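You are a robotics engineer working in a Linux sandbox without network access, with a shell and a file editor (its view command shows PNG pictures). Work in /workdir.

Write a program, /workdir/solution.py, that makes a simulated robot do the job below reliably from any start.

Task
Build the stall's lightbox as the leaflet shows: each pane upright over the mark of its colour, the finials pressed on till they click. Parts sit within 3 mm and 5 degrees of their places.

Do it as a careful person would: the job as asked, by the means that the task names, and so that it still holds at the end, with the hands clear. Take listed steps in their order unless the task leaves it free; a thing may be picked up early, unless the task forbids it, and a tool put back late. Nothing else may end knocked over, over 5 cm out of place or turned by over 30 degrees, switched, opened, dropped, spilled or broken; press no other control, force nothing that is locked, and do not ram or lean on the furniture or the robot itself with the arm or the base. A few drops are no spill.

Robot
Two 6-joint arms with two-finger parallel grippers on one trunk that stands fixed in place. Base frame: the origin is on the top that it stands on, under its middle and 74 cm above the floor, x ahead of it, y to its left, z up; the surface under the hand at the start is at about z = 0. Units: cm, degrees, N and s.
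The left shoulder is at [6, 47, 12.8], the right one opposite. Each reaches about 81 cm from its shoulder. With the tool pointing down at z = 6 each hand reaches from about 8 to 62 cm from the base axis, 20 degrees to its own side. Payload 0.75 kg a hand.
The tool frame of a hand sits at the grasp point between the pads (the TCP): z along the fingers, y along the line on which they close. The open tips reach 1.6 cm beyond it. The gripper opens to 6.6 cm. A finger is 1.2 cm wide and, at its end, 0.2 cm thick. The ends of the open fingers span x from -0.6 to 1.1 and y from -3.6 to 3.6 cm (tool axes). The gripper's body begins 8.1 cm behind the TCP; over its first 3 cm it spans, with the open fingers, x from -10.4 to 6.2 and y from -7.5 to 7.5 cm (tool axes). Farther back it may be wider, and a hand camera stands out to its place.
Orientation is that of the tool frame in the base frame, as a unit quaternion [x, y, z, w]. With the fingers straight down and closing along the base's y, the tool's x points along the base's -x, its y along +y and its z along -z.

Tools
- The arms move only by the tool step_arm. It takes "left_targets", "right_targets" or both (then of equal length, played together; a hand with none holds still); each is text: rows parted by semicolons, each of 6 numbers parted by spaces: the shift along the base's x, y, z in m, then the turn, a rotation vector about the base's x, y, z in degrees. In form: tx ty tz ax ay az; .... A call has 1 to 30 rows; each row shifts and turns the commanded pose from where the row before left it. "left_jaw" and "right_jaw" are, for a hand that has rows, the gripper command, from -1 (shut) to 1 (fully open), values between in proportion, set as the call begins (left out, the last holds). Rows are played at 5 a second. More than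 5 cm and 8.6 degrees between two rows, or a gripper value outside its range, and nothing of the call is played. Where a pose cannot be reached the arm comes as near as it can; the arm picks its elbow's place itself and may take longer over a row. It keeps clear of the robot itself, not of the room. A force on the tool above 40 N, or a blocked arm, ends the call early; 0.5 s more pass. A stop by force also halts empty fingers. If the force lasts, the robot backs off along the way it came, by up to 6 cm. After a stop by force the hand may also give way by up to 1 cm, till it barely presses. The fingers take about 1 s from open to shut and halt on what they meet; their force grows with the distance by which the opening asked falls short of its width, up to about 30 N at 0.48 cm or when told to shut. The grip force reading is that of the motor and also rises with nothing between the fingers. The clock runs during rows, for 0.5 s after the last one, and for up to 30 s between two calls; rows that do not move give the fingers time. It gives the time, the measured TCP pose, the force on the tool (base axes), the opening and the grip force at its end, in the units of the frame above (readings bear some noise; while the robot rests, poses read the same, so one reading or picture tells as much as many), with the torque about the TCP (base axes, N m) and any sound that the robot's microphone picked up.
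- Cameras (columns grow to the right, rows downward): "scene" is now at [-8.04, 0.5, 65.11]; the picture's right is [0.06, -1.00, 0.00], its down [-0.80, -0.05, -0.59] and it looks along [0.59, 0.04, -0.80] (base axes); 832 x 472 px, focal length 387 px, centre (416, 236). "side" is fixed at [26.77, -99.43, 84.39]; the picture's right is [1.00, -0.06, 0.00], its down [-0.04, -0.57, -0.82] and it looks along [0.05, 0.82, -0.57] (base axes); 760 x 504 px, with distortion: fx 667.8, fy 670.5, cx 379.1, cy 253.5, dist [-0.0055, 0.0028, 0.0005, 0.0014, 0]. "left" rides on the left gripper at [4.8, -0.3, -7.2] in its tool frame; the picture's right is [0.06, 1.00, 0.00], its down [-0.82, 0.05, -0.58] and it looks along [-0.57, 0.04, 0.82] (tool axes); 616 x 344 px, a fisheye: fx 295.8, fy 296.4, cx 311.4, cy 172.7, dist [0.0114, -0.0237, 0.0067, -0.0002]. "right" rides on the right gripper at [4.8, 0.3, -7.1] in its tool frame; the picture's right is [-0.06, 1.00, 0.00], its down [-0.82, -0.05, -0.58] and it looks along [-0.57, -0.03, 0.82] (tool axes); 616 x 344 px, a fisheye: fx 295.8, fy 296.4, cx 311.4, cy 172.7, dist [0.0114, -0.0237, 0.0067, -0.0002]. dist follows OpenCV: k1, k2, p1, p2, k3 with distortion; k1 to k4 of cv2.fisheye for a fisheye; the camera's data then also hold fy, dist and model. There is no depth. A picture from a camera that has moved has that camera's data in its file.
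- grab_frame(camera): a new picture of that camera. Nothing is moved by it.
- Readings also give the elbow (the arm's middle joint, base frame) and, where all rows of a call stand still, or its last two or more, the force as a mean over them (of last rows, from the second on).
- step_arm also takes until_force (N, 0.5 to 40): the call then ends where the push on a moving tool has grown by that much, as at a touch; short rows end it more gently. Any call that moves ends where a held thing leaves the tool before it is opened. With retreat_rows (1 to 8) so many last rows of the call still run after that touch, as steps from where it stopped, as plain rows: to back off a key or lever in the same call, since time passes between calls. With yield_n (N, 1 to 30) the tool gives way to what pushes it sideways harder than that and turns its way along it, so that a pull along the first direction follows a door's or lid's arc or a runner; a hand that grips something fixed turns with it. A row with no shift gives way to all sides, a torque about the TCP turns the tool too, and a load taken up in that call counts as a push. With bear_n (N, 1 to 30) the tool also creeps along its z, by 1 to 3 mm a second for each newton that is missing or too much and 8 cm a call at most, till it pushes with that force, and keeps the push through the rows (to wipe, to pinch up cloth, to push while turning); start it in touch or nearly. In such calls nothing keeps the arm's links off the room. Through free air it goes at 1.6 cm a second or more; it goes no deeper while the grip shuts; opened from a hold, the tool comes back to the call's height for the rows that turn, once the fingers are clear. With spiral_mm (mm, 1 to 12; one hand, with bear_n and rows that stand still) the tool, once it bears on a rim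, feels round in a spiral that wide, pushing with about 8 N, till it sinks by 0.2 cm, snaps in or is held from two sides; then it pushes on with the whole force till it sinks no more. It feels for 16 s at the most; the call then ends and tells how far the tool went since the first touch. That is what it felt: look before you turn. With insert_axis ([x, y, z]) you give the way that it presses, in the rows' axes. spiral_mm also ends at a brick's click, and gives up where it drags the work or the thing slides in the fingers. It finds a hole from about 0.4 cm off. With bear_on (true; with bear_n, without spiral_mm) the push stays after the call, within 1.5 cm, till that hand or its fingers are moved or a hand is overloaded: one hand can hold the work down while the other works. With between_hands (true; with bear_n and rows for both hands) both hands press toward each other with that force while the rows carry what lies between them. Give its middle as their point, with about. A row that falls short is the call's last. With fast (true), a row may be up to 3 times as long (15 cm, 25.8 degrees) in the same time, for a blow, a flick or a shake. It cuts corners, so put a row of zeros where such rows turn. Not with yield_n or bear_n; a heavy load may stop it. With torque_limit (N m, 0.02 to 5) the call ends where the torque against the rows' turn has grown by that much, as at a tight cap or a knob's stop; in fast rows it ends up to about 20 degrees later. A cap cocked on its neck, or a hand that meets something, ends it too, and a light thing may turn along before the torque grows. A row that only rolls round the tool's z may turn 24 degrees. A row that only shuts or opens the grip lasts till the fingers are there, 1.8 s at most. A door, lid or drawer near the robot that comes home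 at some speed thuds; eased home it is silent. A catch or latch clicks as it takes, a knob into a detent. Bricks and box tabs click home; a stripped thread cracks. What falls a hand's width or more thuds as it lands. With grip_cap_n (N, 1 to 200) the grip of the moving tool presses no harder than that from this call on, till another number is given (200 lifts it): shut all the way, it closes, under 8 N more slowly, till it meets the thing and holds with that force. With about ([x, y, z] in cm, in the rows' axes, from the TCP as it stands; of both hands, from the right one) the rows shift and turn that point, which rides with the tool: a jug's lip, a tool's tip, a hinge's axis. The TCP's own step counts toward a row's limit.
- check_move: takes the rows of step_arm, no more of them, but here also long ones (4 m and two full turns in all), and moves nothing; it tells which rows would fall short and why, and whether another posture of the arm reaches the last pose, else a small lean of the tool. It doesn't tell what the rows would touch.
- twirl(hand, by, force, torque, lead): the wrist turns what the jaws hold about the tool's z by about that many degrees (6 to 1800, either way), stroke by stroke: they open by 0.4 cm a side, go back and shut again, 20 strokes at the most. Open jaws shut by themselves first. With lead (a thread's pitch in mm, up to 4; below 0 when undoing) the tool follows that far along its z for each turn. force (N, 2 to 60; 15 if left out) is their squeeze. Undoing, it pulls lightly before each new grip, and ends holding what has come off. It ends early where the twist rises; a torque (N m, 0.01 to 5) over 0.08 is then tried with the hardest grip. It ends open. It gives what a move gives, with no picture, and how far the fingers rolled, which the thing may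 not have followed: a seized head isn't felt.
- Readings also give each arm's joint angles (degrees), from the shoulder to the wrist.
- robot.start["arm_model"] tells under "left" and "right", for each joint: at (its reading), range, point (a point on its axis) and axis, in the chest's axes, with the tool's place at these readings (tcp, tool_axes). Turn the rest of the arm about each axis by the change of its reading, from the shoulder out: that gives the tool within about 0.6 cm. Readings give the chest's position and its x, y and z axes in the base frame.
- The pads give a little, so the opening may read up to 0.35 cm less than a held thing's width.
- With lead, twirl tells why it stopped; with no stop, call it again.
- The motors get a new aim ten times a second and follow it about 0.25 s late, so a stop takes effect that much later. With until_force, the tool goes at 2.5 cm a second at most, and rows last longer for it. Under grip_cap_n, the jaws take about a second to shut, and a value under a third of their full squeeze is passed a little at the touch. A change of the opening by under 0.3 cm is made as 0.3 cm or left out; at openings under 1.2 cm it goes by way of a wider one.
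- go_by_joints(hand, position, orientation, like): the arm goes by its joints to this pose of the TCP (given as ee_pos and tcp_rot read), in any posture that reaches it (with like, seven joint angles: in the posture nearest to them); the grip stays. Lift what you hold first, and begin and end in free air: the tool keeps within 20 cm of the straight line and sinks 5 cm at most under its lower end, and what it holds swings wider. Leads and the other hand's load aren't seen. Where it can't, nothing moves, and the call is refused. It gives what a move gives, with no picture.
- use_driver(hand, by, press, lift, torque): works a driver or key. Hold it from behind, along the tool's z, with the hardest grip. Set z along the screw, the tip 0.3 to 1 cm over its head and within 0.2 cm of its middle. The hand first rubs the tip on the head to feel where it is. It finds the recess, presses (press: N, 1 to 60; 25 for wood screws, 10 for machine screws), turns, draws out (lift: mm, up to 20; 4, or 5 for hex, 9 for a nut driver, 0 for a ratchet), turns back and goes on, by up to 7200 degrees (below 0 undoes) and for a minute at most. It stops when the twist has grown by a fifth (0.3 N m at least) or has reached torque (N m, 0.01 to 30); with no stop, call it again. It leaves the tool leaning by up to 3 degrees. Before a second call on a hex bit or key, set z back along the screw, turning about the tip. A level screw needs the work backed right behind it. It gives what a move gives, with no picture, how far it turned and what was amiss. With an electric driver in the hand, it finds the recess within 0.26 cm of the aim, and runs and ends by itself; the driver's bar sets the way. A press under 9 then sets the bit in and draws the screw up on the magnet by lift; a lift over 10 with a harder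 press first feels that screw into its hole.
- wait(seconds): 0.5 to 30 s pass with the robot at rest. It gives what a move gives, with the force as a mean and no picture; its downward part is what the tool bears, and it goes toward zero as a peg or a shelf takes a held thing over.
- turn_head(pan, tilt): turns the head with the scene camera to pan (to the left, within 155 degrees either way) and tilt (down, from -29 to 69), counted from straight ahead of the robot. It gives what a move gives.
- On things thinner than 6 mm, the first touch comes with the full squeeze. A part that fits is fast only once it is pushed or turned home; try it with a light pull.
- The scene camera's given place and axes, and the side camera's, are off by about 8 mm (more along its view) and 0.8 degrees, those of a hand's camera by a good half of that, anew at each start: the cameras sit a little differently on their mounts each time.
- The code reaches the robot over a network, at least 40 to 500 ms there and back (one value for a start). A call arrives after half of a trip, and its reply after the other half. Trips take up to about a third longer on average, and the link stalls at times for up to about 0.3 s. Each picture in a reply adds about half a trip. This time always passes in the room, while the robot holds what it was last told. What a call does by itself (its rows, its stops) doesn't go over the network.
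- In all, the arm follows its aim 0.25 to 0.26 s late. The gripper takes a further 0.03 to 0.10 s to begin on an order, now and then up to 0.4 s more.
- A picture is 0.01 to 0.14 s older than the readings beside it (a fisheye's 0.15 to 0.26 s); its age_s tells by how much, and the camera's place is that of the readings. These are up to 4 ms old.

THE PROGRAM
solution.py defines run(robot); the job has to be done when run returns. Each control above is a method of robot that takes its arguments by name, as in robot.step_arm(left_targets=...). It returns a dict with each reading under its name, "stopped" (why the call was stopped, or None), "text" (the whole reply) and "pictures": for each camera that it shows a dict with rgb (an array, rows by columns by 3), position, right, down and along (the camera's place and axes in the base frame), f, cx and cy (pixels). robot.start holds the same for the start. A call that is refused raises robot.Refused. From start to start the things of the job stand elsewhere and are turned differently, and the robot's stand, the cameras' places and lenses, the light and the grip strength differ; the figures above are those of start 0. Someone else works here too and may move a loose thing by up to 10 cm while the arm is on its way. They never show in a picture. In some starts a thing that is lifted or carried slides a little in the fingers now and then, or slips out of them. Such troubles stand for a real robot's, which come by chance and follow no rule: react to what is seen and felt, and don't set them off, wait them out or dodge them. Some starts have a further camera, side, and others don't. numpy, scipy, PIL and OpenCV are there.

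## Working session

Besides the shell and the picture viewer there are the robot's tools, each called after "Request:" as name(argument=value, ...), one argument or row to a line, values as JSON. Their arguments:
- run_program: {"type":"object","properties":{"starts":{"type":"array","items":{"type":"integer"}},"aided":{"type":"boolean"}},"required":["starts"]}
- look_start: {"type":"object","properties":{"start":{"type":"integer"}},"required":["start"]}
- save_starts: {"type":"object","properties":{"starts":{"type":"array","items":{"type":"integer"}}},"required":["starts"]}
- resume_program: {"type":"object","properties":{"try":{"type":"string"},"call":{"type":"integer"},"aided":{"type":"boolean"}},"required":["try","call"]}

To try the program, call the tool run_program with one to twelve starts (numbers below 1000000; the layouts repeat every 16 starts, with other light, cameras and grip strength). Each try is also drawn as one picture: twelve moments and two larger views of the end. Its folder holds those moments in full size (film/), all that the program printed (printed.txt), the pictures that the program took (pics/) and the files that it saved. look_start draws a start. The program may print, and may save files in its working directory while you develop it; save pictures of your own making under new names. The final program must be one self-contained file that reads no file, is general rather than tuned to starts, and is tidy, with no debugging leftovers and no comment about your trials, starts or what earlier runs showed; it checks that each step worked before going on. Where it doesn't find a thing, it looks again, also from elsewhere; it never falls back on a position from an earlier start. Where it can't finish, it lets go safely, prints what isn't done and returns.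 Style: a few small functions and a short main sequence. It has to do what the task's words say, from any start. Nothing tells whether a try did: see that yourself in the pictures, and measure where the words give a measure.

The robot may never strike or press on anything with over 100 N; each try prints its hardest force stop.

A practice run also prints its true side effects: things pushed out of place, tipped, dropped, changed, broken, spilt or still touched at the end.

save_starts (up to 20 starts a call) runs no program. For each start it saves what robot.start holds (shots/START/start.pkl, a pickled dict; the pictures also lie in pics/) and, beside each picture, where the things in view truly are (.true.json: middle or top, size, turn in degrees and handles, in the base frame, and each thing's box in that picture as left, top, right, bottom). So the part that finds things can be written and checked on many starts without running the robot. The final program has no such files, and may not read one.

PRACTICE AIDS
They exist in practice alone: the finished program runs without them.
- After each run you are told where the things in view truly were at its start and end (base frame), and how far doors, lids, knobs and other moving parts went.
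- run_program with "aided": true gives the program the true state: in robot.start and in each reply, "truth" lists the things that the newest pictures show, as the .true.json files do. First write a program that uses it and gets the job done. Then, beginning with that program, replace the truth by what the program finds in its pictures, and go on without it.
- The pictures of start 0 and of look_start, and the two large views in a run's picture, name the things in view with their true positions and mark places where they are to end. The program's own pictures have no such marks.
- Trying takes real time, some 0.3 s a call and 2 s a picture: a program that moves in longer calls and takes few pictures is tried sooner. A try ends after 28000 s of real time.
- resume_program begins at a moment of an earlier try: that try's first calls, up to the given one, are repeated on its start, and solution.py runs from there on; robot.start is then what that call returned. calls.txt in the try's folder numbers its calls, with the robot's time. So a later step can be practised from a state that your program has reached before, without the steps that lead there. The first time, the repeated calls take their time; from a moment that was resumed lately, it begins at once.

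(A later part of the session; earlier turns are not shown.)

```bash
cd /workdir; cat src/e_bench.py; cat dev/fall2.py; cat dev/dbg.py
```

```text
# ---------------------------------------------------------------- the workbench

MARGIN = 2.5
# Parts are carried low over the board where that can be done.
OVER_BOARD = block(14, 35, 0, 27, (-4, 0))


class Bench:
    """Both arms and all that is known of the things round them."""

    def __init__(self, robot):
        self.robot = robot
        self.arms = [Arm(robot, name) for name in SIDES]
        self.arms[0].partner, self.arms[1].partner = self.arms[::-1]
        self.plinth, self.parts, self.lost, self.fixtures = Plinth(), [], [], [UNKNOWN]
        self.head, self.snags = np.eye(4), []
        self.random = np.random.default_rng(0)

    def body(self, arm, q=None):
        """The arm's spheres as rows of x, y, z and radius."""
        centres, radii = arm.balls(arm.q if q is None else q)
        return np.c_[centres.reshape(-1, 3), np.tile(radii, len(centres))]

    def building(self, *but):
        return Building([part for part in self.parts if part.placed and part not in but])

    def clicks(self):
        """How many snap joints have been heard to close and not to open again."""
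        return sum(arm.clicks for arm in self.arms)

    def loose(self):
        return [part for part in self.parts if not part.placed]

    def others(self, but):
        return [self.plinth] + [part for part in self.parts if part is not but]

    def lose(self, part, what):
        """Forgets where a part is, so that it is looked for anew."""
        self.parts.remove(part)
        self.lost.append(part)
        raise Trouble('the %s %s' % (part, what))

    def obstacles(self, *but):
        parts = [box for part in self.parts if part not in but for box in part.boxes()]
        return FLOOR + FURNITURE + [(self.arms[0].foot() @ MAST[0], MAST[1])] + self.fixtures + parts

    def room(self, arm, postures, boxes, gap=None, load=None, balls=None, margin=0.0):
        """For each posture, the distance from the arm and its load to the nearest box or sphere, or to its own pedestal.

        The margin swells all of the arm but its fingers.
        """
        if len(postures) > 60:
            return np.concatenate([self.room(arm, postures[k:k + 60], boxes, gap, load, balls, margin)
                                   for k in range(0, len(postures), 60)])
        centres, radii = arm.balls(postures, gap, load)
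        radii = radii + margin * (radii >= 1.5)
        free = box_distance(centres, boxes).min(2)
        free[:, ARM_BALLS:] = np.minimum(free[:, ARM_BALLS:], box_distance(centres[:, ARM_BALLS:], [arm.pedestal()])[..., 0])
        if balls is not None:
            free = np.minimum(free, (cdist(centres.reshape(-1, 3), balls[:, :3]) - balls[:, 3] - 1.5).min(1).reshape(free.shape))
        return (free - radii).min(1)

    def apart(self, arm, postures, other_postures, gap):
        """The least distance between the arm and its partner, each in any of its postures."""
        (a, radii), (b, _) = arm.balls(postures, gap), arm.partner.balls(other_postures, gap)
        return min((cdist(p, r) - radii - radii[:, None]).min() for p in a for r in b)

    def route(self, arm, goal, bounds=None):
        """Corners of a way from the arm's aim to a posture that keeps clear of everything, or None.

        With a box as its bounds, the held part strays no farther from that than it is at either end.
        """
        if slack(goal) < 0:
            return None
        boxes, balls = self.obstacles(arm.held), self.body(arm.partner)
        load = arm.held.balls(arm.grip) if arm.held else None
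        ends = np.array([arm.aim, goal])
        at_ends, tips = self.room(arm, ends, boxes, load=load, balls=balls), arm.tool(ends)[:, :3, 3]

        def straying(way):
            return box_distance(apply(arm.tool(way) @ arm.grip, [BLOCKS[arm.held.kind][0][0][:3, 3]])[:, 0], [bounds]).max() if bounds else 0

        def free(a, b):
            way = np.linspace(a, b, int((np.abs(b - a) * [1, 1, 1, 0.4, 0.4, 0.25]).sum() / 3) + 3)
            if slack(way).min() < min(slack(arm.aim), 0) - 0.5 or straying(way) > max(straying(ends), 0) + 1:
                return False
            for part in (way[len(way) // 2::5], way):
                near_end = at_ends - 0.3 + 0.2 * cdist(arm.tool(part)[:, :3, 3], tips)
                if (self.room(arm, part, boxes, load=load, balls=balls) < np.minimum(near_end.min(1), MARGIN)).any():
                    return False
            return True

        def length(way):
            return (np.abs(np.diff(way, axis=0)) * [1, 1, 1, 0.6, 0.6, 0.6]).max(1).sum()

        if free(*ends):
            return [goal]
        trees = [[ends[:1]], [ends[1:]]]
        for attempt in range(500):
            own, far = trees[attempt % 2], trees[1 - attempt % 2]
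            way = own[self.random.integers(len(own)) // 2]
            toward = way[-1] + self.random.uniform(0, 0.7) * (far[0][0] - way[-1]) * self.random.uniform(0, 1, 6)
            via = toward + self.random.normal([0, -5, 0, 0, 0, 0], [7, 9, 12, 10, 12, 10]) * self.random.uniform(0.4, 2)
            via = np.clip(via, JOINT_RANGE[:, 0] + [3, 3, 12, 3, 3, 3], JOINT_RANGE[:, 1] - 3)
            if free(way[-1], via):
                own.append(np.vstack([way, via]))
                for back in sorted(far, key=lambda w: length(np.vstack([w, via])))[:3]:
                    if free(via, back[-1]):
                        whole = list(np.vstack([own[-1], back[::-1]])[::1 - 2 * (attempt % 2)])
                        for k in range(len(whole) - 2, 0, -1):
                            if free(whole[k - 1], whole[k + 1]):
                                del whole[k]
                        return whole[1:]
        return None

    def make_way(self, arm, postures):
        """Parks the other arm if it stands near any of these postures."""
        load = arm.held.balls(arm.grip) if arm.held else None
        if self.room(arm, postures, [block(1, 1, -99, -98)], OPEN, load, self.body(arm.partner)).min() < 2:
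            self.park(arm.partner)

    def travel(self, arm, goal, **options):
        way = arm.held and self.route(arm, goal, OVER_BOARD) or self.route(arm, goal)
        if way is None and not arm.partner.held and not self.parked(arm.partner):
            self.park(arm.partner)
            way = self.route(arm, goal)
        if way is None:
            raise Trouble('no free way for the %s arm' % arm.name)
        arm.follow(way, **options)

    def rest_posture(self, arm):
        return joints(arm.side, shift(30, 47 * arm.side, 28) @ DOWN)

    def parked(self, arm):
        return np.abs(arm.aim - self.rest_posture(arm)).max() < 2

    def park(self, arm):
        if not self.parked(arm):
            way = self.route(arm, self.rest_posture(arm))
            if way is None:
                raise Trouble('the %s arm cannot get clear' % arm.name)
            arm.follow(way, opening=None if arm.held else OPEN)

    def look(self, arm):
        """A picture of the arm's camera."""
        picture = self.robot.grab_frame(camera=arm.name)['pictures'][arm.name]
        view = View(picture, arm.tool() @ arm.mount(), np.r_[[0.25] * 3, [0.6] * 3], arm)
        view.balls = self.body(arm.partner)
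        view.cover_fingers(arm.mount(), arm.gap)
        if arm.gap > OPEN - 0.2:
            arm.open_view = copy.copy(view)
        return view

    def align(self, view):
        """Shifts a view till what has been built stands out best in it."""
        building, loose = self.building(), self.loose()
        if sum(len(points) for points, _, _ in outline(view, building, loose)) > 60:
            search([view], building, loose, np.eye(3, 6) * 0.35, (0.4, 0.25))
            view.pose = inv(building.pose) @ view.pose

    def visible(self, arm, postures, points, boxes):
        """Which share of the points the camera of an open hand would see from each posture."""
        view, shares = copy.copy(arm.open_view), []
        view.balls = self.body(arm.partner)
        for view.pose in arm.tool(postures) @ arm.mount():
            shares.append(view.shows(points, boxes).mean())
        return np.array(shares)

    def overview(self):
        """A picture of the scene camera, its pose fitted to the plinth once that is known."""
        picture = self.robot.grab_frame(camera='scene')['pictures']['scene']
        view = View(picture, self.head @ camera_pose(picture), np.r_[0.8, 0.8, 0.8, 0.8, 0.8, 0.8])
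        view.balls = np.vstack([self.body(arm) for arm in self.arms])
        return view

    def viewpoints(self, arm, target, distances, elevations, aside=10):
        """Postures in which the arm's camera looks at a point and the arm is clear of things."""
        stands = np.array([turn(0, -90 - e) @ shift(z=-d) @ turn(2, roll) @ turn(0, -aside)
                           for e in elevations for d in distances for roll in range(0, 360, 45)])
        cameras = shift(*target) @ turn(2, np.arange(0, 360, 12.0))[:, None] @ stands
        q = arm.posture(cameras.reshape(-1, 4, 4) @ inv(arm.mount()))
        q = q[slack(q) > 4]
        return q[self.room(arm, q, self.obstacles(), OPEN) > 2] if len(q) else q

    def look_at(self, points, direction, distances, arms):
        """A picture of these points from about this direction, by the one of these arms that sees them best."""
        target, boxes = points.mean(0), [box for part in self.parts for box in part.boxes()]
        elevations, options = np.minimum(90 - angle(direction, Z) + np.array([-12, 0, 12]), 85), []
        for arm in (arm for arm in arms if not arm.held):
            q = self.viewpoints(arm, target, distances, elevations, 14)
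            rays = (arm.tool(q) @ arm.mount())[:, :3, 3] - target
            cost = (norm(rays, axis=1) / 15 + angle(rays, direction) / 25 + 2 / slack(q) + np.abs(q - arm.aim).max(1) / 200
                    - 4 * self.visible(arm, q, points, boxes) + self.random.uniform(0, 0.3, len(q)))
            options += [(c, arm, posture) for c, posture in zip(cost, q)]
        for _, arm, posture in sorted(options, key=lambda option: option[0])[:6]:
            with contextlib.suppress(Trouble):
                self.make_way(arm, posture[None])
                self.travel(arm, posture, opening=OPEN)
                return self.look(arm)
        raise Trouble('no camera gets a view of the spot')

    def inspect(self, points, direction, distances):
        """A list with a picture of these points, its pose fitted to what has been built; empty if none is to be had."""
        try:
            view = self.look_at(points, direction, distances, self.arms)
        except Trouble:
            return []
        self.align(view)
        adjust([view], [self.building()], self.loose())
        return [view]

def pane_truth(bench,colour,grab=True):
    if grab: bench.robot.grab_frame(camera='scene')
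    t=[t for t in bench.robot.truth if t['name'].startswith(colour+' lightbox')]
    if not t: return 'unseen'
    t=t[0]; c=np.array(t['centre'])-[bench.robot.C[0],bench.robot.C[1],0]
    return '%s yaw %d tilt %d %s'%(c,t['yaw'],t['tilt'],t.get('foot_top_z'))
def drop(bench,arm,goal,share):
    part=arm.held; q=arm.posture(goal@inv(arm.grip)); way=bench.route(arm,q,OVER_BOARD)
    if way:
        way=np.vstack([arm.aim,way]); s=share*(len(way)-1); i=int(s); arm.follow(np.vstack([way[1:i+1],way[i]+(s-i)*(way[i+1]-way[i])]))
    where=part.middle; arm.held=None; arm.at_work=False; arm.jaws(OPEN)
    with contextlib.suppress(Trouble): arm.creep(arm.tool()@BACK,learn=0)
    bench.parts.remove(part); bench.lost.append(part); print('DROP',part,'from',where,'->',pane_truth(bench,part.colour),flush=True)
def lay(bench,arm,x,y,z=0):
    part=arm.held; poses=np.array([shift(x,y,z+0.6+6)@turn(2,a)@turn(1,l)@turn(0,k)@inv(PANE_MIDDLE) for a in range(0,360,15) for l in (40,50) for k in (0,90,180,270)])
    at=poses@inv(arm.grip); cost=rate(bench,arm,part,[at,at@BACK,LIFT@at],(OPEN,OPEN,OPEN)); cost+=np.random.default_rng(1).uniform(0,1,len(cost))
    if np.isinf(cost).all(): return drop(bench,arm,part.pose,0.5)
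    goal=poses[cost.argmin()]; carry(bench,arm,LIFT@goal,goal); drop(bench,arm,goal,0.99)
def spy(name,after):
    f=globals()[name]
    def g(bench,*a):
        r=f(bench,*a); print('  ',name,'#%d'%bench.robot.n,after(bench,r,*a),flush=True); return r
    globals()[name]=g
spy('find',lambda b,p,views,kind,colour:p and '%s %.2f %s %s'%(p,merit(p),p.middle,p.pose[:3,0]))
spy('find_foot',lambda b,r,views,p:'%s up %s | %s'%(p.middle,p.pose[:3,2],pane_truth(b,p.colour,0)))
spy('scoop',lambda b,r,p:r)
spy('close_on',lambda b,r,arm,p,grasp,o:'%s gap %.2f tip %s skew %.0f'%(arm.name,arm.gap,apply(grasp,[PAD,0,1.6]),np.degrees(np.arcsin(grasp[0,2]))))
spy('take_up',lambda b,r,arm,p,g:'gap %.2f est %s | %s'%(arm.gap,p.middle,pane_truth(b,p.colour)))
spy('slide_flat',lambda b,r,arm,poses:'%s to %s | %s'%(arm.name,poses[-1][:3,3],pane_truth(b,DBG['c'])))
_creep=Arm.creep
def creep(arm,T,learn=0.6,**o):
    _creep(arm,T,learn,**o); who=sys._getframe(1).f_code.co_name
    if who in ('pry_up','slide_flat'):
        L=sys._getframe(1).f_locals; show=who=='pry_up' and L.get('rise',0) in (0,14,RAISED)
        print('     ',who,'%.0f %.2f'%(L.get('rise',0),L.get('radius',0)),'miss',gap_between(arm.tool(),T)[:3],'F',arm.force,pane_truth(DBG['bench'],DBG['c']) if show else '')
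Arm.creep=creep
def put_in(bench,plan):
    carry(bench,plan.arm,arrival(bench,plan),plan.goal); print('RESCUED t=%.0f est'%bench.robot.t,plan.part.middle,'|',pane_truth(bench,plan.part.colour),flush=True)
def run(robot):
    watchdog(2400); bench=DBG['bench']=begin(robot); marks=get_bearings(bench)
    bench.parts=truth_parts(bench); bench.fixtures=[b for p in bench.parts for b in p.holder()]
    for p in bench.parts: p.examined=p.kind=='post'
    key=[t for t in robot.start['truth'] if 'candle' in t['name']][0]['centre'][0]; rnd=np.random.default_rng(int(key*10))
    colour,script=SCRIPTS[key]; DBG['c']=colour
    places=[p for step in leaflet(marks) for p in step if p.colour==colour]
    plan=choose(bench,places); arm,grasp=(plan.arm.partner,plan.giver[0]) if plan.giver else (plan.arm,plan.grasp); pick(bench,arm,plan.part,grasp)
    other=plan.giver[1] if plan.giver else arrival(bench,plan); home=arm.held.pose
    for what in script:
        arm=[a for a in bench.arms if a.held][0]
        if what: lay(bench,arm,*what)
        else: drop(bench,arm,other,rnd.uniform(0.3,0.9))
        for attempt in range(5):
            try:
                take_stock(bench); rescue(bench,places); plan=choose(bench,places); print('   plan',plan.arm.name,bool(plan.giver),bool(plan.place)); fetch(bench,plan)
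                if plan.place: put_in(bench,plan); break
            except Trouble as t: recover(bench,t); print('      ',pane_truth(bench,colour))
        else: print('FAILED'); break
        other=shift(-8,-22,16)@turn(2,heading(plan.goal[:,0]))
SCRIPTS={24.9:('orange',[(-26,-20),(-25,-8)]),18.8:('yellow',[(-25,-24),(-12,-16,0.8)]),18.5:('pink',[0,0]),23.7:('orange',[0,0])}


# ======== practice-only helpers
import pickle, time, faulthandler, threading, os, sys
np.set_printoptions(suppress=True,linewidth=200,precision=2)
def watchdog(seconds):
    def bark():
        print('WATCHDOG', flush=True); faulthandler.dump_traceback(file=sys.stdout); sys.stdout.flush()
        import _thread; _thread.interrupt_main()
        k=threading.Timer(20, lambda: os._exit(3)); k.daemon=True; k.start()
    t = threading.Timer(seconds, bark); t.daemon = True; t.start(); return t
class Spy:
    def __init__(s,robot): s.r=robot; s.start=robot.start; s.Refused=robot.Refused; s.last=robot.start; s.n=0; s.truth=robot.start.get('truth'); s.t=0; s.log=[]
    def __getattr__(s,k):
        if k=='C': return None
        f=getattr(s.r,k)
        def g(**a):
            r=f(**a); s.n+=1; s.truth=r.get('truth',s.truth); s.t=r.get('time_s',s.t)
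            if 'time_s' in r:
                s.last=r
                extra=[l for l in r['text'].split('\n') if not l.startswith(('time_s','left_','right_','chest','head','left joints','right joints'))]
                extra=[l for l in extra if not l.startswith(('stops so far','stopped in'))]
                if extra or r['stopped']: print('   #%d t=%.0f'%(s.n,s.t),r['stopped'] or '',extra)
            return r
        return g
def true_things(bench,name):
    tr=bench.robot.truth; C=np.array(bench.robot.C)
    return [(np.array(t['centre'])-[C[0],C[1],0],t['yaw'],t['tilt']) for t in tr if name in t['name']]
def true_near(bench,part):
    c=apply(part.pose,[0,0,{'post':8.05,'pane':6.25,'roof':2.7,'finial':1.3,'candle':3.35}[part.kind]])
    L=true_things(bench,part.kind)
    if not L: return 'no truth'
    t=min(L,key=lambda t:norm(t[0]-c))
    return '%s true %s yaw %d tilt %d | est-true %s yaw %.1f tilt %.1f'%(part,t[0],t[1],t[2],c-t[0],heading(part.pose[:,0]),angle(part.pose[:3,2],Z))
def snap(bench,view,things,label='',s=1.5):
    bench.snaps=getattr(bench,'snaps',0)+1
    cv2.imwrite('s%03d_%s.jpg'%(bench.snaps,label.replace(' ','_')),draw(view,things,[bench.plinth]+bench.parts,s=s,label='%d %s'%(bench.snaps,label)),[cv2.IMWRITE_JPEG_QUALITY,88])
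class Pk(pickle.Pickler):
    def persistent_id(s,o):
        if isinstance(o,type) and o.__module__=='<run_path>': return o.__name__
        if isinstance(o,Spy): return 'None'
        if isinstance(o,np.ndarray) and o.dtype==np.float32 and o.ndim==3: return 'blank'
def keep(bench,label,*objs):
    bench.kept=getattr(bench,'kept',0)+1
    with open('k%03d_%s_c%d.pkl'%(bench.kept,label,bench.robot.n),'wb') as f: Pk(f).dump((bench,bench.robot.truth,getattr(bench.robot,'C',None),objs))
def truth_parts(bench):
    out=[]
    for t in bench.robot.start['truth']:
        k=t['name'].split()[-1]
        if k not in BLOCKS: continue
        c=np.array(t['centre'])-[bench.robot.C[0],bench.robot.C[1],0]
        if k=='finial': T=shift(*c)@turn(2,t['yaw']-90)@turn(1,90)@shift(z=-1.3)
        else: T=shift(*c)@turn(2,t['yaw']+(90 if k=='pane' else 0))@shift(z=-t['size'][2]/2)
        out.append(Part(k,T,t['name'].split()[0] if k=='pane' else None))
    return out
def begin(robot):
    spy=Spy(robot); bench=Bench(spy)
    if spy.truth: spy.C=[t for t in spy.truth if 'plinth' in t['name']][0]['centre']
    return bench
class Upk(pickle.Unpickler):
    def persistent_load(s,n): return None if n=='None' else np.zeros((344,616,3),'f4') if n=='blank' else globals()[n]
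def resume(robot,path):
    bench,truth,C,objs=Upk(open(path,'rb')).load()
    spy=Spy(robot); spy.C=C; spy.truth=spy.truth or truth; spy.n=int(path.split('_c')[-1][:-4]); bench.robot=spy
    for a in bench.arms:
        a.robot=spy
        if getattr(a,'open_view',None) is None: a.open_view=View(pickle.load(open('/workdir/shots/0/start.pkl','rb'))['pictures'][a.name],a.tool()@a.mount(),np.ones(6),a); a.open_view.cover_fingers(a.mount(),OPEN)
    return bench,objs
def tru(bench,part):
    c=apply(part.pose,[0,0,{'post':8.05,'pane':6.25,'roof':2.7,'finial':1.3,'candle':3.35}[part.kind]])
    return min(true_things(bench,part.kind),key=lambda t:norm(t[0]-c))
_adjust=adjust; DBG=dict(bench=None,tag='',snap=True)
class PkV(Pk):
    pass
def light(v):
    v=copy.copy(v); v.maps={}; return v
def adjust(views,things,others=(),reaches=(6,3,2)):
    b=DBG['bench']; real=[t for t in things if isinstance(t,Part)]
    if b is None or not real or sys._getframe(1).f_code.co_name not in ('sight','measure'): return _adjust(views,things,others,reaches)
    before=[t.pose for t in list(views)+list(things)]; _adjust(views,things,others,reaches); p=real[0]
    who=sys._getframe(2).f_code.co_name; b.snaps=getattr(b,'snaps',0)+1
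    print(' [%d] #%d %s %s fit %.2f/%d moved %s'%(b.snaps,b.robot.n,who,true_near(b,p) if b.robot.truth else '%s at %s'%(p,p.pose[:3,3]),p.fit,p.support,gap_between(before[len(views)+list(things).index(p)],p.pose)))
    ims=[draw(v,things,[b.plinth]+b.parts,s=1,label='%d %s %s'%(b.snaps,who,v.arm.name if v.arm else 'scene'))[:344,:616] for v in views]
    cv2.imwrite('s%03d_%s.jpg'%(b.snaps,p.kind),np.hstack(ims),[cv2.IMWRITE_JPEG_QUALITY,85])
    vs=[light(v) for v in views]
    for v,T in zip(vs,before): v.fitted=v.pose; v.pose=T
    with open('v%03d_%s.pkl'%(b.snaps,p.kind),'wb') as f: Pk(f).dump((b,b.robot.truth,getattr(b.robot,'C',None) if b.robot.truth else None,(vs,list(things),before[len(views):])))
_vinit=View.__init__
def vinit(self,picture,pose,spread,arm=None):
    _vinit(self,picture,pose,spread,arm); b=DBG['bench']
    if b: self.tag='%03d_%s'%(b.robot.n+1,arm.name if arm else 'scene')
View.__init__=vinit
def _pid(s,o):
    if isinstance(o,type) and o.__module__=='<run_path>': return o.__name__
    if isinstance(o,Spy): return 'None'
    if isinstance(o,np.ndarray) and o.dtype==np.float32 and o.ndim>=2 and o.size>1e5: return 'blank'
Pk.persistent_id=_pid
```

```bash
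cd /workdir; cat src/h_handle.py
```

```text
# ---------------------------------------------------------------- taking and placing a part

def slips(arm, part):
    """Likely moves of a held part: it can slide between the pads, and swing about the line on which they close."""
    tool = arm.tool()
    swing = np.r_[np.cross(np.radians(tool[:3, 1]), part.pose[:3, 3] - tool[:3, 3]), tool[:3, 1]]
    return np.vstack([np.c_[(tool[:3, :3] * [0.6, 0.25, 0.6]).T, np.zeros((3, 3))], 7 * swing])


def made_out(part):
    """Whether enough of a part's outline was found. Over the roof, the lower half of a finial mirrors its red."""
    return part.support > 12 and part.fit > (0.25 if part.kind == 'finial' and part.pose[2, 3] > EAVES else 0.4)


def glance(bench, arm, part, grasp):
    """A list with a picture of the part from aside, to go with the one taken along the fingers."""
    if arm.partner.held is part:
        view = bench.overview()
        adjust([view], [bench.building()], bench.loose())
        view.spread = FIXED
        return [view]
    closing, camera = (part.pose @ grasp)[:3, 1], (arm.tool() @ arm.mount())[:3, 3]
    side = np.sign(closing @ (arm.foot()[:3, 3] + camera - 2 * part.middle))
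    try:
        return [bench.look_at(cuboid(part.boxes()[0]), Z + 0.7 * side * closing, (17, 21, 25), [arm])]
    except Trouble:
        return []


def sight(bench, arm, part, aside=()):
    """Fits a part to a new picture of the hand that is to take it, and to those from aside; False if it is not made out."""
    view, others, before = bench.look(arm), bench.others(part), part.pose
    view.spread, views = FIXED, [*aside, view]
    if aside and part.kind == 'finial':
        part.pose = pin_down(views, part.kind, None, part.pose, others).pose
    ways = swings(part, [0.4, 0.4, 0.3, 1, 1, 2]) if part.fallen else np.diag([0.5, 0.5, 0.05, 0, 0, 3])
    search(views, part, others, slips(arm.partner, part) if arm.partner.held is part else ways)
    part.spread = np.r_[0.3, 0.3, 0.3 if part.fallen else 0.1, 1, 1, 3]
    adjust(views, [part], others, (8, 4, 2))
    found, _, _, sought = trace(view, part, others, 2)
    if made_out(part) and len(found) >= 0.2 * sought:
        return True
    part.pose = before
    return False


def gripping(arm):
    """Whether the opening is that of the held part; a finial may also be held by its ends."""
    width = WIDTH[arm.held.kind] + 0.9 * arm.grip[1, 2] ** 2
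    return max(width - 0.7, width / 4) < arm.gap < width + 0.5


def check_grip(bench, arm):
    if not gripping(arm):
        part, arm.held = arm.held, None
        if arm.partner.held is part:
            raise Trouble('the other hand missed the %s' % part)
        bench.lose(part, 'is not in the fingers')


def differ(A, B, distance, degrees):
    v = gap_between(A, B)
    return norm(v[:3]) > distance or norm(v[3:]) > degrees


def reach_in(arm, at, opening):
    """Moves the fingers round a part, in steps that are short enough to stop gently at what is in the way."""
    arm.at_work = True
    arm.creep(at @ shift(z=-3), opening=opening)
    for depth in (1.7, 0.6):
        arm.creep(at @ shift(z=-depth))
        if (inv(at) @ arm.tool())[2, 3] < -depth - 0.6:
            raise Trouble('something is in the way of the fingers')
    arm.settle(at, within=0.12)


def close_on(bench, arm, part, grasp, opening):
    """Closes the fingers on a part that is loose, or held out by the other hand. The grasp is noted as a snag."""
    expected, giver = part.pose @ grasp, arm.partner
    aside = glance(bench, arm, part, grasp)
    bench.travel(arm, arm.posture(expected @ BACK), opening=OPEN)
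    if not sight(bench, arm, part, aside):
        if giver.held is part:
            raise Trouble('the %s cannot be made out in the fingers' % part)
        bench.lose(part, 'is not where it was')
    if giver.held is part:
        giver.grip = inv(giver.tool()) @ part.pose
    at = part.pose @ grasp
    if differ(expected, at, 2, 20):
        raise Trouble('the %s is not quite where it seemed to be' % part)
    bench.snags.append(at)
    reach_in(arm, at, opening)
    arm.jaws(0)


def seize(bench, arm, part, grasp):
    close_on(bench, arm, part, grasp, OPENING[part.kind])
    # The fingers centre the part and square it to their pads.
    slip = unnudge(inv(arm.tool()) @ part.pose @ grasp) * [1, 0, 1, 0, 1, 0]
    arm.held, arm.grip, part.tries = part, nudge(slip) @ inv(grasp), 0
    check_grip(bench, arm)
    bench.snags.pop()


def lift(bench, arm):
    """Raises the held part till it is clear of what it stood on or in."""
    start = arm.tool()
    for height in np.arange(1, 15) * 1.2:
        balls = arm.held.balls(arm.held.pose)
        if (box_distance(balls[:, :3], bench.obstacles(arm.held)).min(1) - balls[:, 3]).min() > 0.6:
            return
        arm.creep(shift(z=height) @ start, learn=0.3)


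def pick(bench, arm, part, grasp):
    at = part.pose @ grasp
    bench.make_way(arm, arm.posture(np.array([at @ BACK, at, LIFT @ at])))
    seize(bench, arm, part, grasp)
    part.origin = part.pose
    arm.creep(LIFT @ arm.tool())
    lift(bench, arm)
    check_grip(bench, arm)


def carry(bench, arm, pose, *later):
    """Brings the held part to a pose, with the other arm clear of that and of the later ones."""
    postures = arm.posture(np.array([pose, *later]) @ inv(arm.grip))
    bench.make_way(arm, postures)
    bench.travel(arm, postures[0])
    check_grip(bench, arm)


def fetch(bench, plan):
    """Gets the part into the hand that is to place it."""
    first, grasp = (plan.arm.partner, plan.giver[0]) if plan.giver else (plan.arm, plan.grasp)
    if not first.held:
        pick(bench, first, plan.part, grasp)
    if plan.giver:
        carry(bench, first, plan.giver[1])
        seize(bench, plan.arm, plan.part, plan.grasp)
        let_go(first)
        check_grip(bench, plan.arm)


class Watch:
    """The free arm's camera, looking at a joint from two sides while the other arm works on it."""

    def __init__(self, bench, plan):
        self.bench, self.part, self.arm, self.free = bench, plan.part, plan.arm, plan.arm.partner
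        self.anchor, self.slipped, self.seen = None, False, []
        arm, free, entry = self.arm, self.free, plan.place.entry
        half, top = BLOCKS[self.part.kind][0][1], max(T[2, 3] + size[2] for T, size in BLOCKS[self.part.kind]) - 0.5
        foot = np.array([[x, y, 0.2] for x in (-half[0], half[0]) for y in (-half[1], half[1])])
        joint = apply(shift(z=entry) @ plan.goal, np.vstack([foot, foot + 1.5 * Z]))
        around = np.vstack([apply(shift(z=entry) @ plan.goal, foot * 0.7 + top * Z), joint[:4] * [1.3, 1.3, 0] + 4 * Z])
        target, at = joint.mean(0), shift(z=plan.early) @ plan.goal @ inv(arm.grip)
        sweep = np.vstack([bench.body(arm), bench.body(arm, arm.posture(np.array([at, at @ BACK])))])
        best = 35 if target[2] < 10 else 14
        q = bench.viewpoints(free, target, (15, 19, 24, 30), best + np.array([-12, 0, 12, 26]), 12)
        q = q[bench.room(free, q, bench.obstacles(), OPEN, balls=sweep) > 1]
        if not len(q):
            raise Trouble('the place of the %s cannot be seen' % self.part)
        rays, boxes = (free.tool(q) @ free.mount())[:, :3, 3] - target, bench.obstacles(self.part)
        cost = (norm(rays, axis=1) / 15 + 2 / slack(q) + np.abs(np.degrees(np.arcsin(unit(rays)[:, 2])) - best) / 35
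                - 3 * bench.visible(free, q, joint, boxes) - bench.visible(free, q, around, boxes))
        level = unit(rays[:, :2])
        self.postures, self.pairs = q, cost + cost[:, None] + 3 * (level @ level.T) ** 4 + cdist(q, q, 'chebyshev') / 150
        self.move_on(self.pairs.min(1) + np.abs(q - free.aim).max(1) / 300)

    def move_on(self, costs):
        """Takes the camera to the cheapest station that it can get to."""
        for k in np.argsort(costs)[:12]:
            way = self.bench.route(self.free, self.postures[k])
            if way is not None:
                self.station = k
                return self.free.follow(way, opening=OPEN)
            self.pairs[:, k] += 1
        raise Trouble('the place of the %s cannot be seen' % self.part)

    def views(self):
        bench, arm = self.bench, self.arm
        first, then = bench.look(self.free), arm.tool()
        self.move_on(self.pairs[self.station])
        views = [first, bench.look(self.free)]
        if arm.held:
            first.carried = {arm.held: arm.tool() @ inv(then)}
        views += [] if self.part.kind == 'pane' else [bench.look(arm)]
        for view in views:
            bench.align(view)
        return views

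    def measure(self):
        """Fits the part and the cameras to new pictures; False if the part is not made out."""
        self.seen = self.views()
        bench, part, views = self.bench, self.part, self.seen
        ways = slips(self.arm, part) if self.arm.held else swings(part, [0.2, 0.2, 0.6, 2, 2, 1])
        others, start = bench.others(part), part.pose
        score, near = search(views, part, others, ways / 4), part.pose
        # Close over its pin, which is of brass too, a finial would seem to have slipped.
        over_pin = part.kind == 'finial' and self.arm.held and part.pose[2, 3] < EAVES + PIN + 0.9
        part.pose = start
        self.slipped = not over_pin and search(views, part, others, ways) > score + 0.025
        if not self.slipped:
            part.pose = near
        rise, spin = 0.3 if self.slipped or self.anchor is None else 0.12, 0.5 if part.kind == 'post' else 2
        part.spread = np.r_[0.3, 0.3, rise, 2, 2, spin]
        adjust(views, [bench.building(), part], bench.loose(), (6, 4, 2))
        return made_out(part)

    def measure_load(self):
        """Measures the grip. Unless the part has slipped, this starts from the first result, so that errors do not add up."""
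        arm = self.arm
        check_grip(self.bench, arm)
        arm.grip = arm.grip if self.anchor is None else self.anchor
        if not (self.measure() or self.measure()):
            raise Trouble('the %s cannot be made out in the fingers' % self.part)
        arm.grip = inv(arm.tool()) @ arm.held.pose
        if self.slipped or self.anchor is None:
            self.anchor = arm.grip


def splay(bench, plan, views):
    """How far the two posts of a pane stand wider apart at their tops than they should."""
    posts = sorted((part for part in bench.parts if part.kind == 'post'), key=lambda post: norm(post.middle - plan.part.middle))[:2]
    leaning, rest = [copy.copy(post) for post in posts], bench.building(*posts)
    for post in leaning:
        post.spread = np.r_[0.05, 0.05, 0.02, 1, 1, 1]
        search(views, post, [rest, *leaning, *bench.loose()], np.diag([0, 0, 0, 2, 2, 0])[3:5], (0.4, 0.25, 0.15))
    adjust(views, [rest] + leaning, bench.loose(), (6, 4, 2))
    a, b = (apply(post.pose, (TENON + POST_BODY) * Z) @ plan.goal[:3, 1] for post in leaning)
    return abs(a - b) - 2 * PITCH


def enter(plan, watch):
    """Touches down lightly, a little elsewhere each time, till the part sinks into its joint."""
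    arm, finial, misses = plan.arm, plan.part.kind == 'finial', 0
    mouth, hover = shift(z=plan.place.entry) @ plan.goal, HOVER[plan.part.kind]
    # The height at which the part is measured: for a finial, well clear of its pin, which is of brass too.
    gauge = 1.4 if finial else 0.5
    for _ in range(16):
        watch.measure_load()
        off = gap_between(mouth, arm.held.pose)
        near = norm(off[:2]) < 0.5 and norm(off[3:5]) < (5 if finial else 3.5)
        if near and off[2] < -0.35:
            return
        if differ(plan.grasp, inv(arm.grip), 1, 15):
            raise Trouble('the %s has shifted in the fingers' % plan.part)
        if off[2] < (0.2 if near else hover - 0.8):
            arm.creep(shift(z=(0.4 if near else hover - 0.5) - off[2]) @ arm.tool(), learn=0)
        if not near or off[2] > gauge + 0.6:
            arm.settle(shift(z=max(hover - 0.6, gauge)) @ mouth @ inv(arm.grip), arm.grip, 0.15)
            arm.creep(shift(z=gauge) @ mouth @ inv(arm.grip))
            continue
        aside = 0.05 * np.sqrt(max(misses - 1, 0)) * np.array([np.cos(2.4 * misses), np.sin(2.4 * misses)])
        over = shift(*aside, 0.25) @ mouth @ inv(arm.grip)
        arm.settle(over, arm.grip)
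        arm.creep(shift(z=-0.95) @ over, learn=0)
        if arm.tool()[2, 3] > over[2, 3] - 0.5:
            arm.creep(shift(z=gauge + 0.2) @ arm.tool(), learn=0)
        elif finial:
            return
        misses += 1
    raise Trouble('the %s does not go in' % plan.part)


def slide(plan, start, end):
    """Moves a part that is in its joint from one height over its goal to another, in short steps; returns where it got to."""
    for height in np.linspace(start, end, int(abs(end - start) / 1.1) + 2)[1:]:
        plan.arm.creep(shift(z=height) @ plan.goal @ inv(plan.arm.grip), learn=0.5 * (height > 0))
        reached = plan.part.pose[2, 3] - plan.goal[2, 3]
        if reached > height + 1.2:
            break
    return reached


def insert(bench, plan, watch):
    """Gets the part into its joint and down it; a pane that spreads its posts has missed a groove."""
    kind, entry = plan.part.kind, plan.place.entry
    for _ in range(4):
        enter(plan, watch)
        height = slide(plan, entry - 0.7, 5) if kind == 'pane' else entry - 0.7
        if kind != 'pane' or splay(bench, plan, watch.views()) < 0.58:
            height = slide(plan, height, plan.early or (0.1 if kind == 'finial' else -0.3))
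            if height < plan.early + (0.9 if kind == 'pane' else 0.55):
                return
        slide(plan, height, entry + HOVER[kind])
    raise Trouble('the %s does not go down' % plan.part)


def bear_down(arm):
    """Pushes down harder and harder, keeping the tool over its spot; True if something clicks."""
    bias, spot, clicks = arm.bias, arm.tool(), arm.clicks
    with contextlib.suppress(Trouble):
        for _ in range(24):
            sunk = spot[2, 3] - arm.tool()[2, 3]
            if arm.clicks != clicks or arm.force[2] > 33 or sunk > 1.3:
                break
            arm.creep(shift(z=-sunk - 0.55) @ spot, learn=0.8)
    arm.bias = bias
    return arm.clicks > clicks


def press(bench, part):
    """Sets the nearly shut fingertips astride the point of a finial on its pin, and presses."""
    grasp, cost = ASTRIDE
    pose, at = part.pose, part.pose @ grasp
    costs = [cost + rate(bench, arm, part, [at, shift(z=-0.5) @ at, at @ BACK], (STRADDLE, STRADDLE, OPEN))
             + bench.random.uniform(0, 0.5, len(at)) for arm in bench.arms]
    k, g = np.unravel_index(np.argmin(costs), np.shape(costs))
    arm = bench.arms[k]
    bench.make_way(arm, arm.posture(np.array([at[g], at[g] @ BACK])))
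    bench.travel(arm, arm.posture(at[g] @ BACK), opening=OPEN)
    sight(bench, arm, part)
    at, part.pose = shift(*apply(part.pose, 2.3 * Z) - apply(pose, 2.3 * Z)) @ at[g], pose
    arm.at_work = True
    arm.creep(shift(z=1.8) @ at, opening=STRADDLE)
    arm.settle(shift(z=0.6) @ at)
    arm.creep(at, learn=0)
    bear_down(arm)
    let_go(arm)


def let_go(arm):
    """Eases off, opens the fingers a little and draws the hand back."""
    arm.held, arm.at_work, opening = None, False, min(OPEN, arm.gap + LET_GO)
    for _ in range(3):
        with contextlib.suppress(Trouble):
            arm.creep(arm.tool(), learn=0)
            arm.jaws(opening)
            break
    with contextlib.suppress(Trouble):
        arm.creep(arm.tool() @ BACK, learn=0)


def put_down(bench, arm, goal):
    part = arm.held
    carry(bench, arm, LIFT @ goal, goal)
    arm.creep(shift(z=0.7) @ goal @ inv(arm.grip))
    arm.creep(shift(z=-0.2) @ goal @ inv(arm.grip), learn=0)
    let_go(arm)
    part.pose = goal


def sits(plan):
    """Whether the part, as last seen, is in its place. A pane's grooves keep it there along its width."""
    off = unnudge(inv(plan.goal) @ plan.part.pose) * [1, plan.part.kind != 'pane', 1, 1, 1, 1]
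    distance, degrees = (0.75, 12) if plan.part.kind == 'finial' else (0.5, 4.5)
    return norm(off[:2]) < distance and off[2] < (0.65 if plan.part.kind == 'roof' else 0.45) and norm(off[3:5]) < degrees


def arrival(bench, plan):
    """The pose over its joint to which the part is carried: with room for a slip, where the arm's reach allows."""
    poses = np.array([shift(z=plan.place.entry + HOVER[plan.part.kind] + more) @ plan.goal for more in (1.5, 0.7, 0)])
    at = poses @ inv(plan.arm.grip)
    costs = rate(bench, plan.arm, plan.part, [at, at[[2, 2, 2]]], [plan.arm.gap])
    return poses[np.argmax(np.isfinite(costs) | [False, False, True])]


def fasten(plan, watch):
    """Presses a finial home as it is held. Without a click, it must at least be seen to be on its pin."""
    if not bear_down(plan.arm):
        plan.arm.creep(plan.arm.tool(), learn=0)
        watch.measure_load()
        if not sits(plan):
            raise Trouble('the finial is not on its pin')


def release(bench, plan, watch):
    """Lets a part go in its joint, and looks whether it sits there."""
    part = plan.part
    let_go(plan.arm)
    part.pose = plan.goal
    if not (watch.measure() or watch.measure()):
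        bench.lose(part, 'is not in its place')
    if not sits(plan):
        raise Trouble('the %s does not sit right' % part)
    if part.kind == 'post' and grooved(watch.seen, part, bench.others(part))[:2].min() < 0:
        part.examined = False
        raise Trouble('the grooves of the post face the wrong way')


def put_in(bench, plan):
    """Brings the held part into its place, and makes sure that it sits there."""
    part, clicks = plan.part, bench.clicks()
    part.tries += 1
    carry(bench, plan.arm, arrival(bench, plan), plan.goal)
    watch = Watch(bench, plan)
    insert(bench, plan, watch)
    if part.kind == 'finial':
        fasten(plan, watch)
    release(bench, plan, watch)
    part.pose, part.placed, part.clicked = plan.goal, True, bench.clicks() > clicks
```

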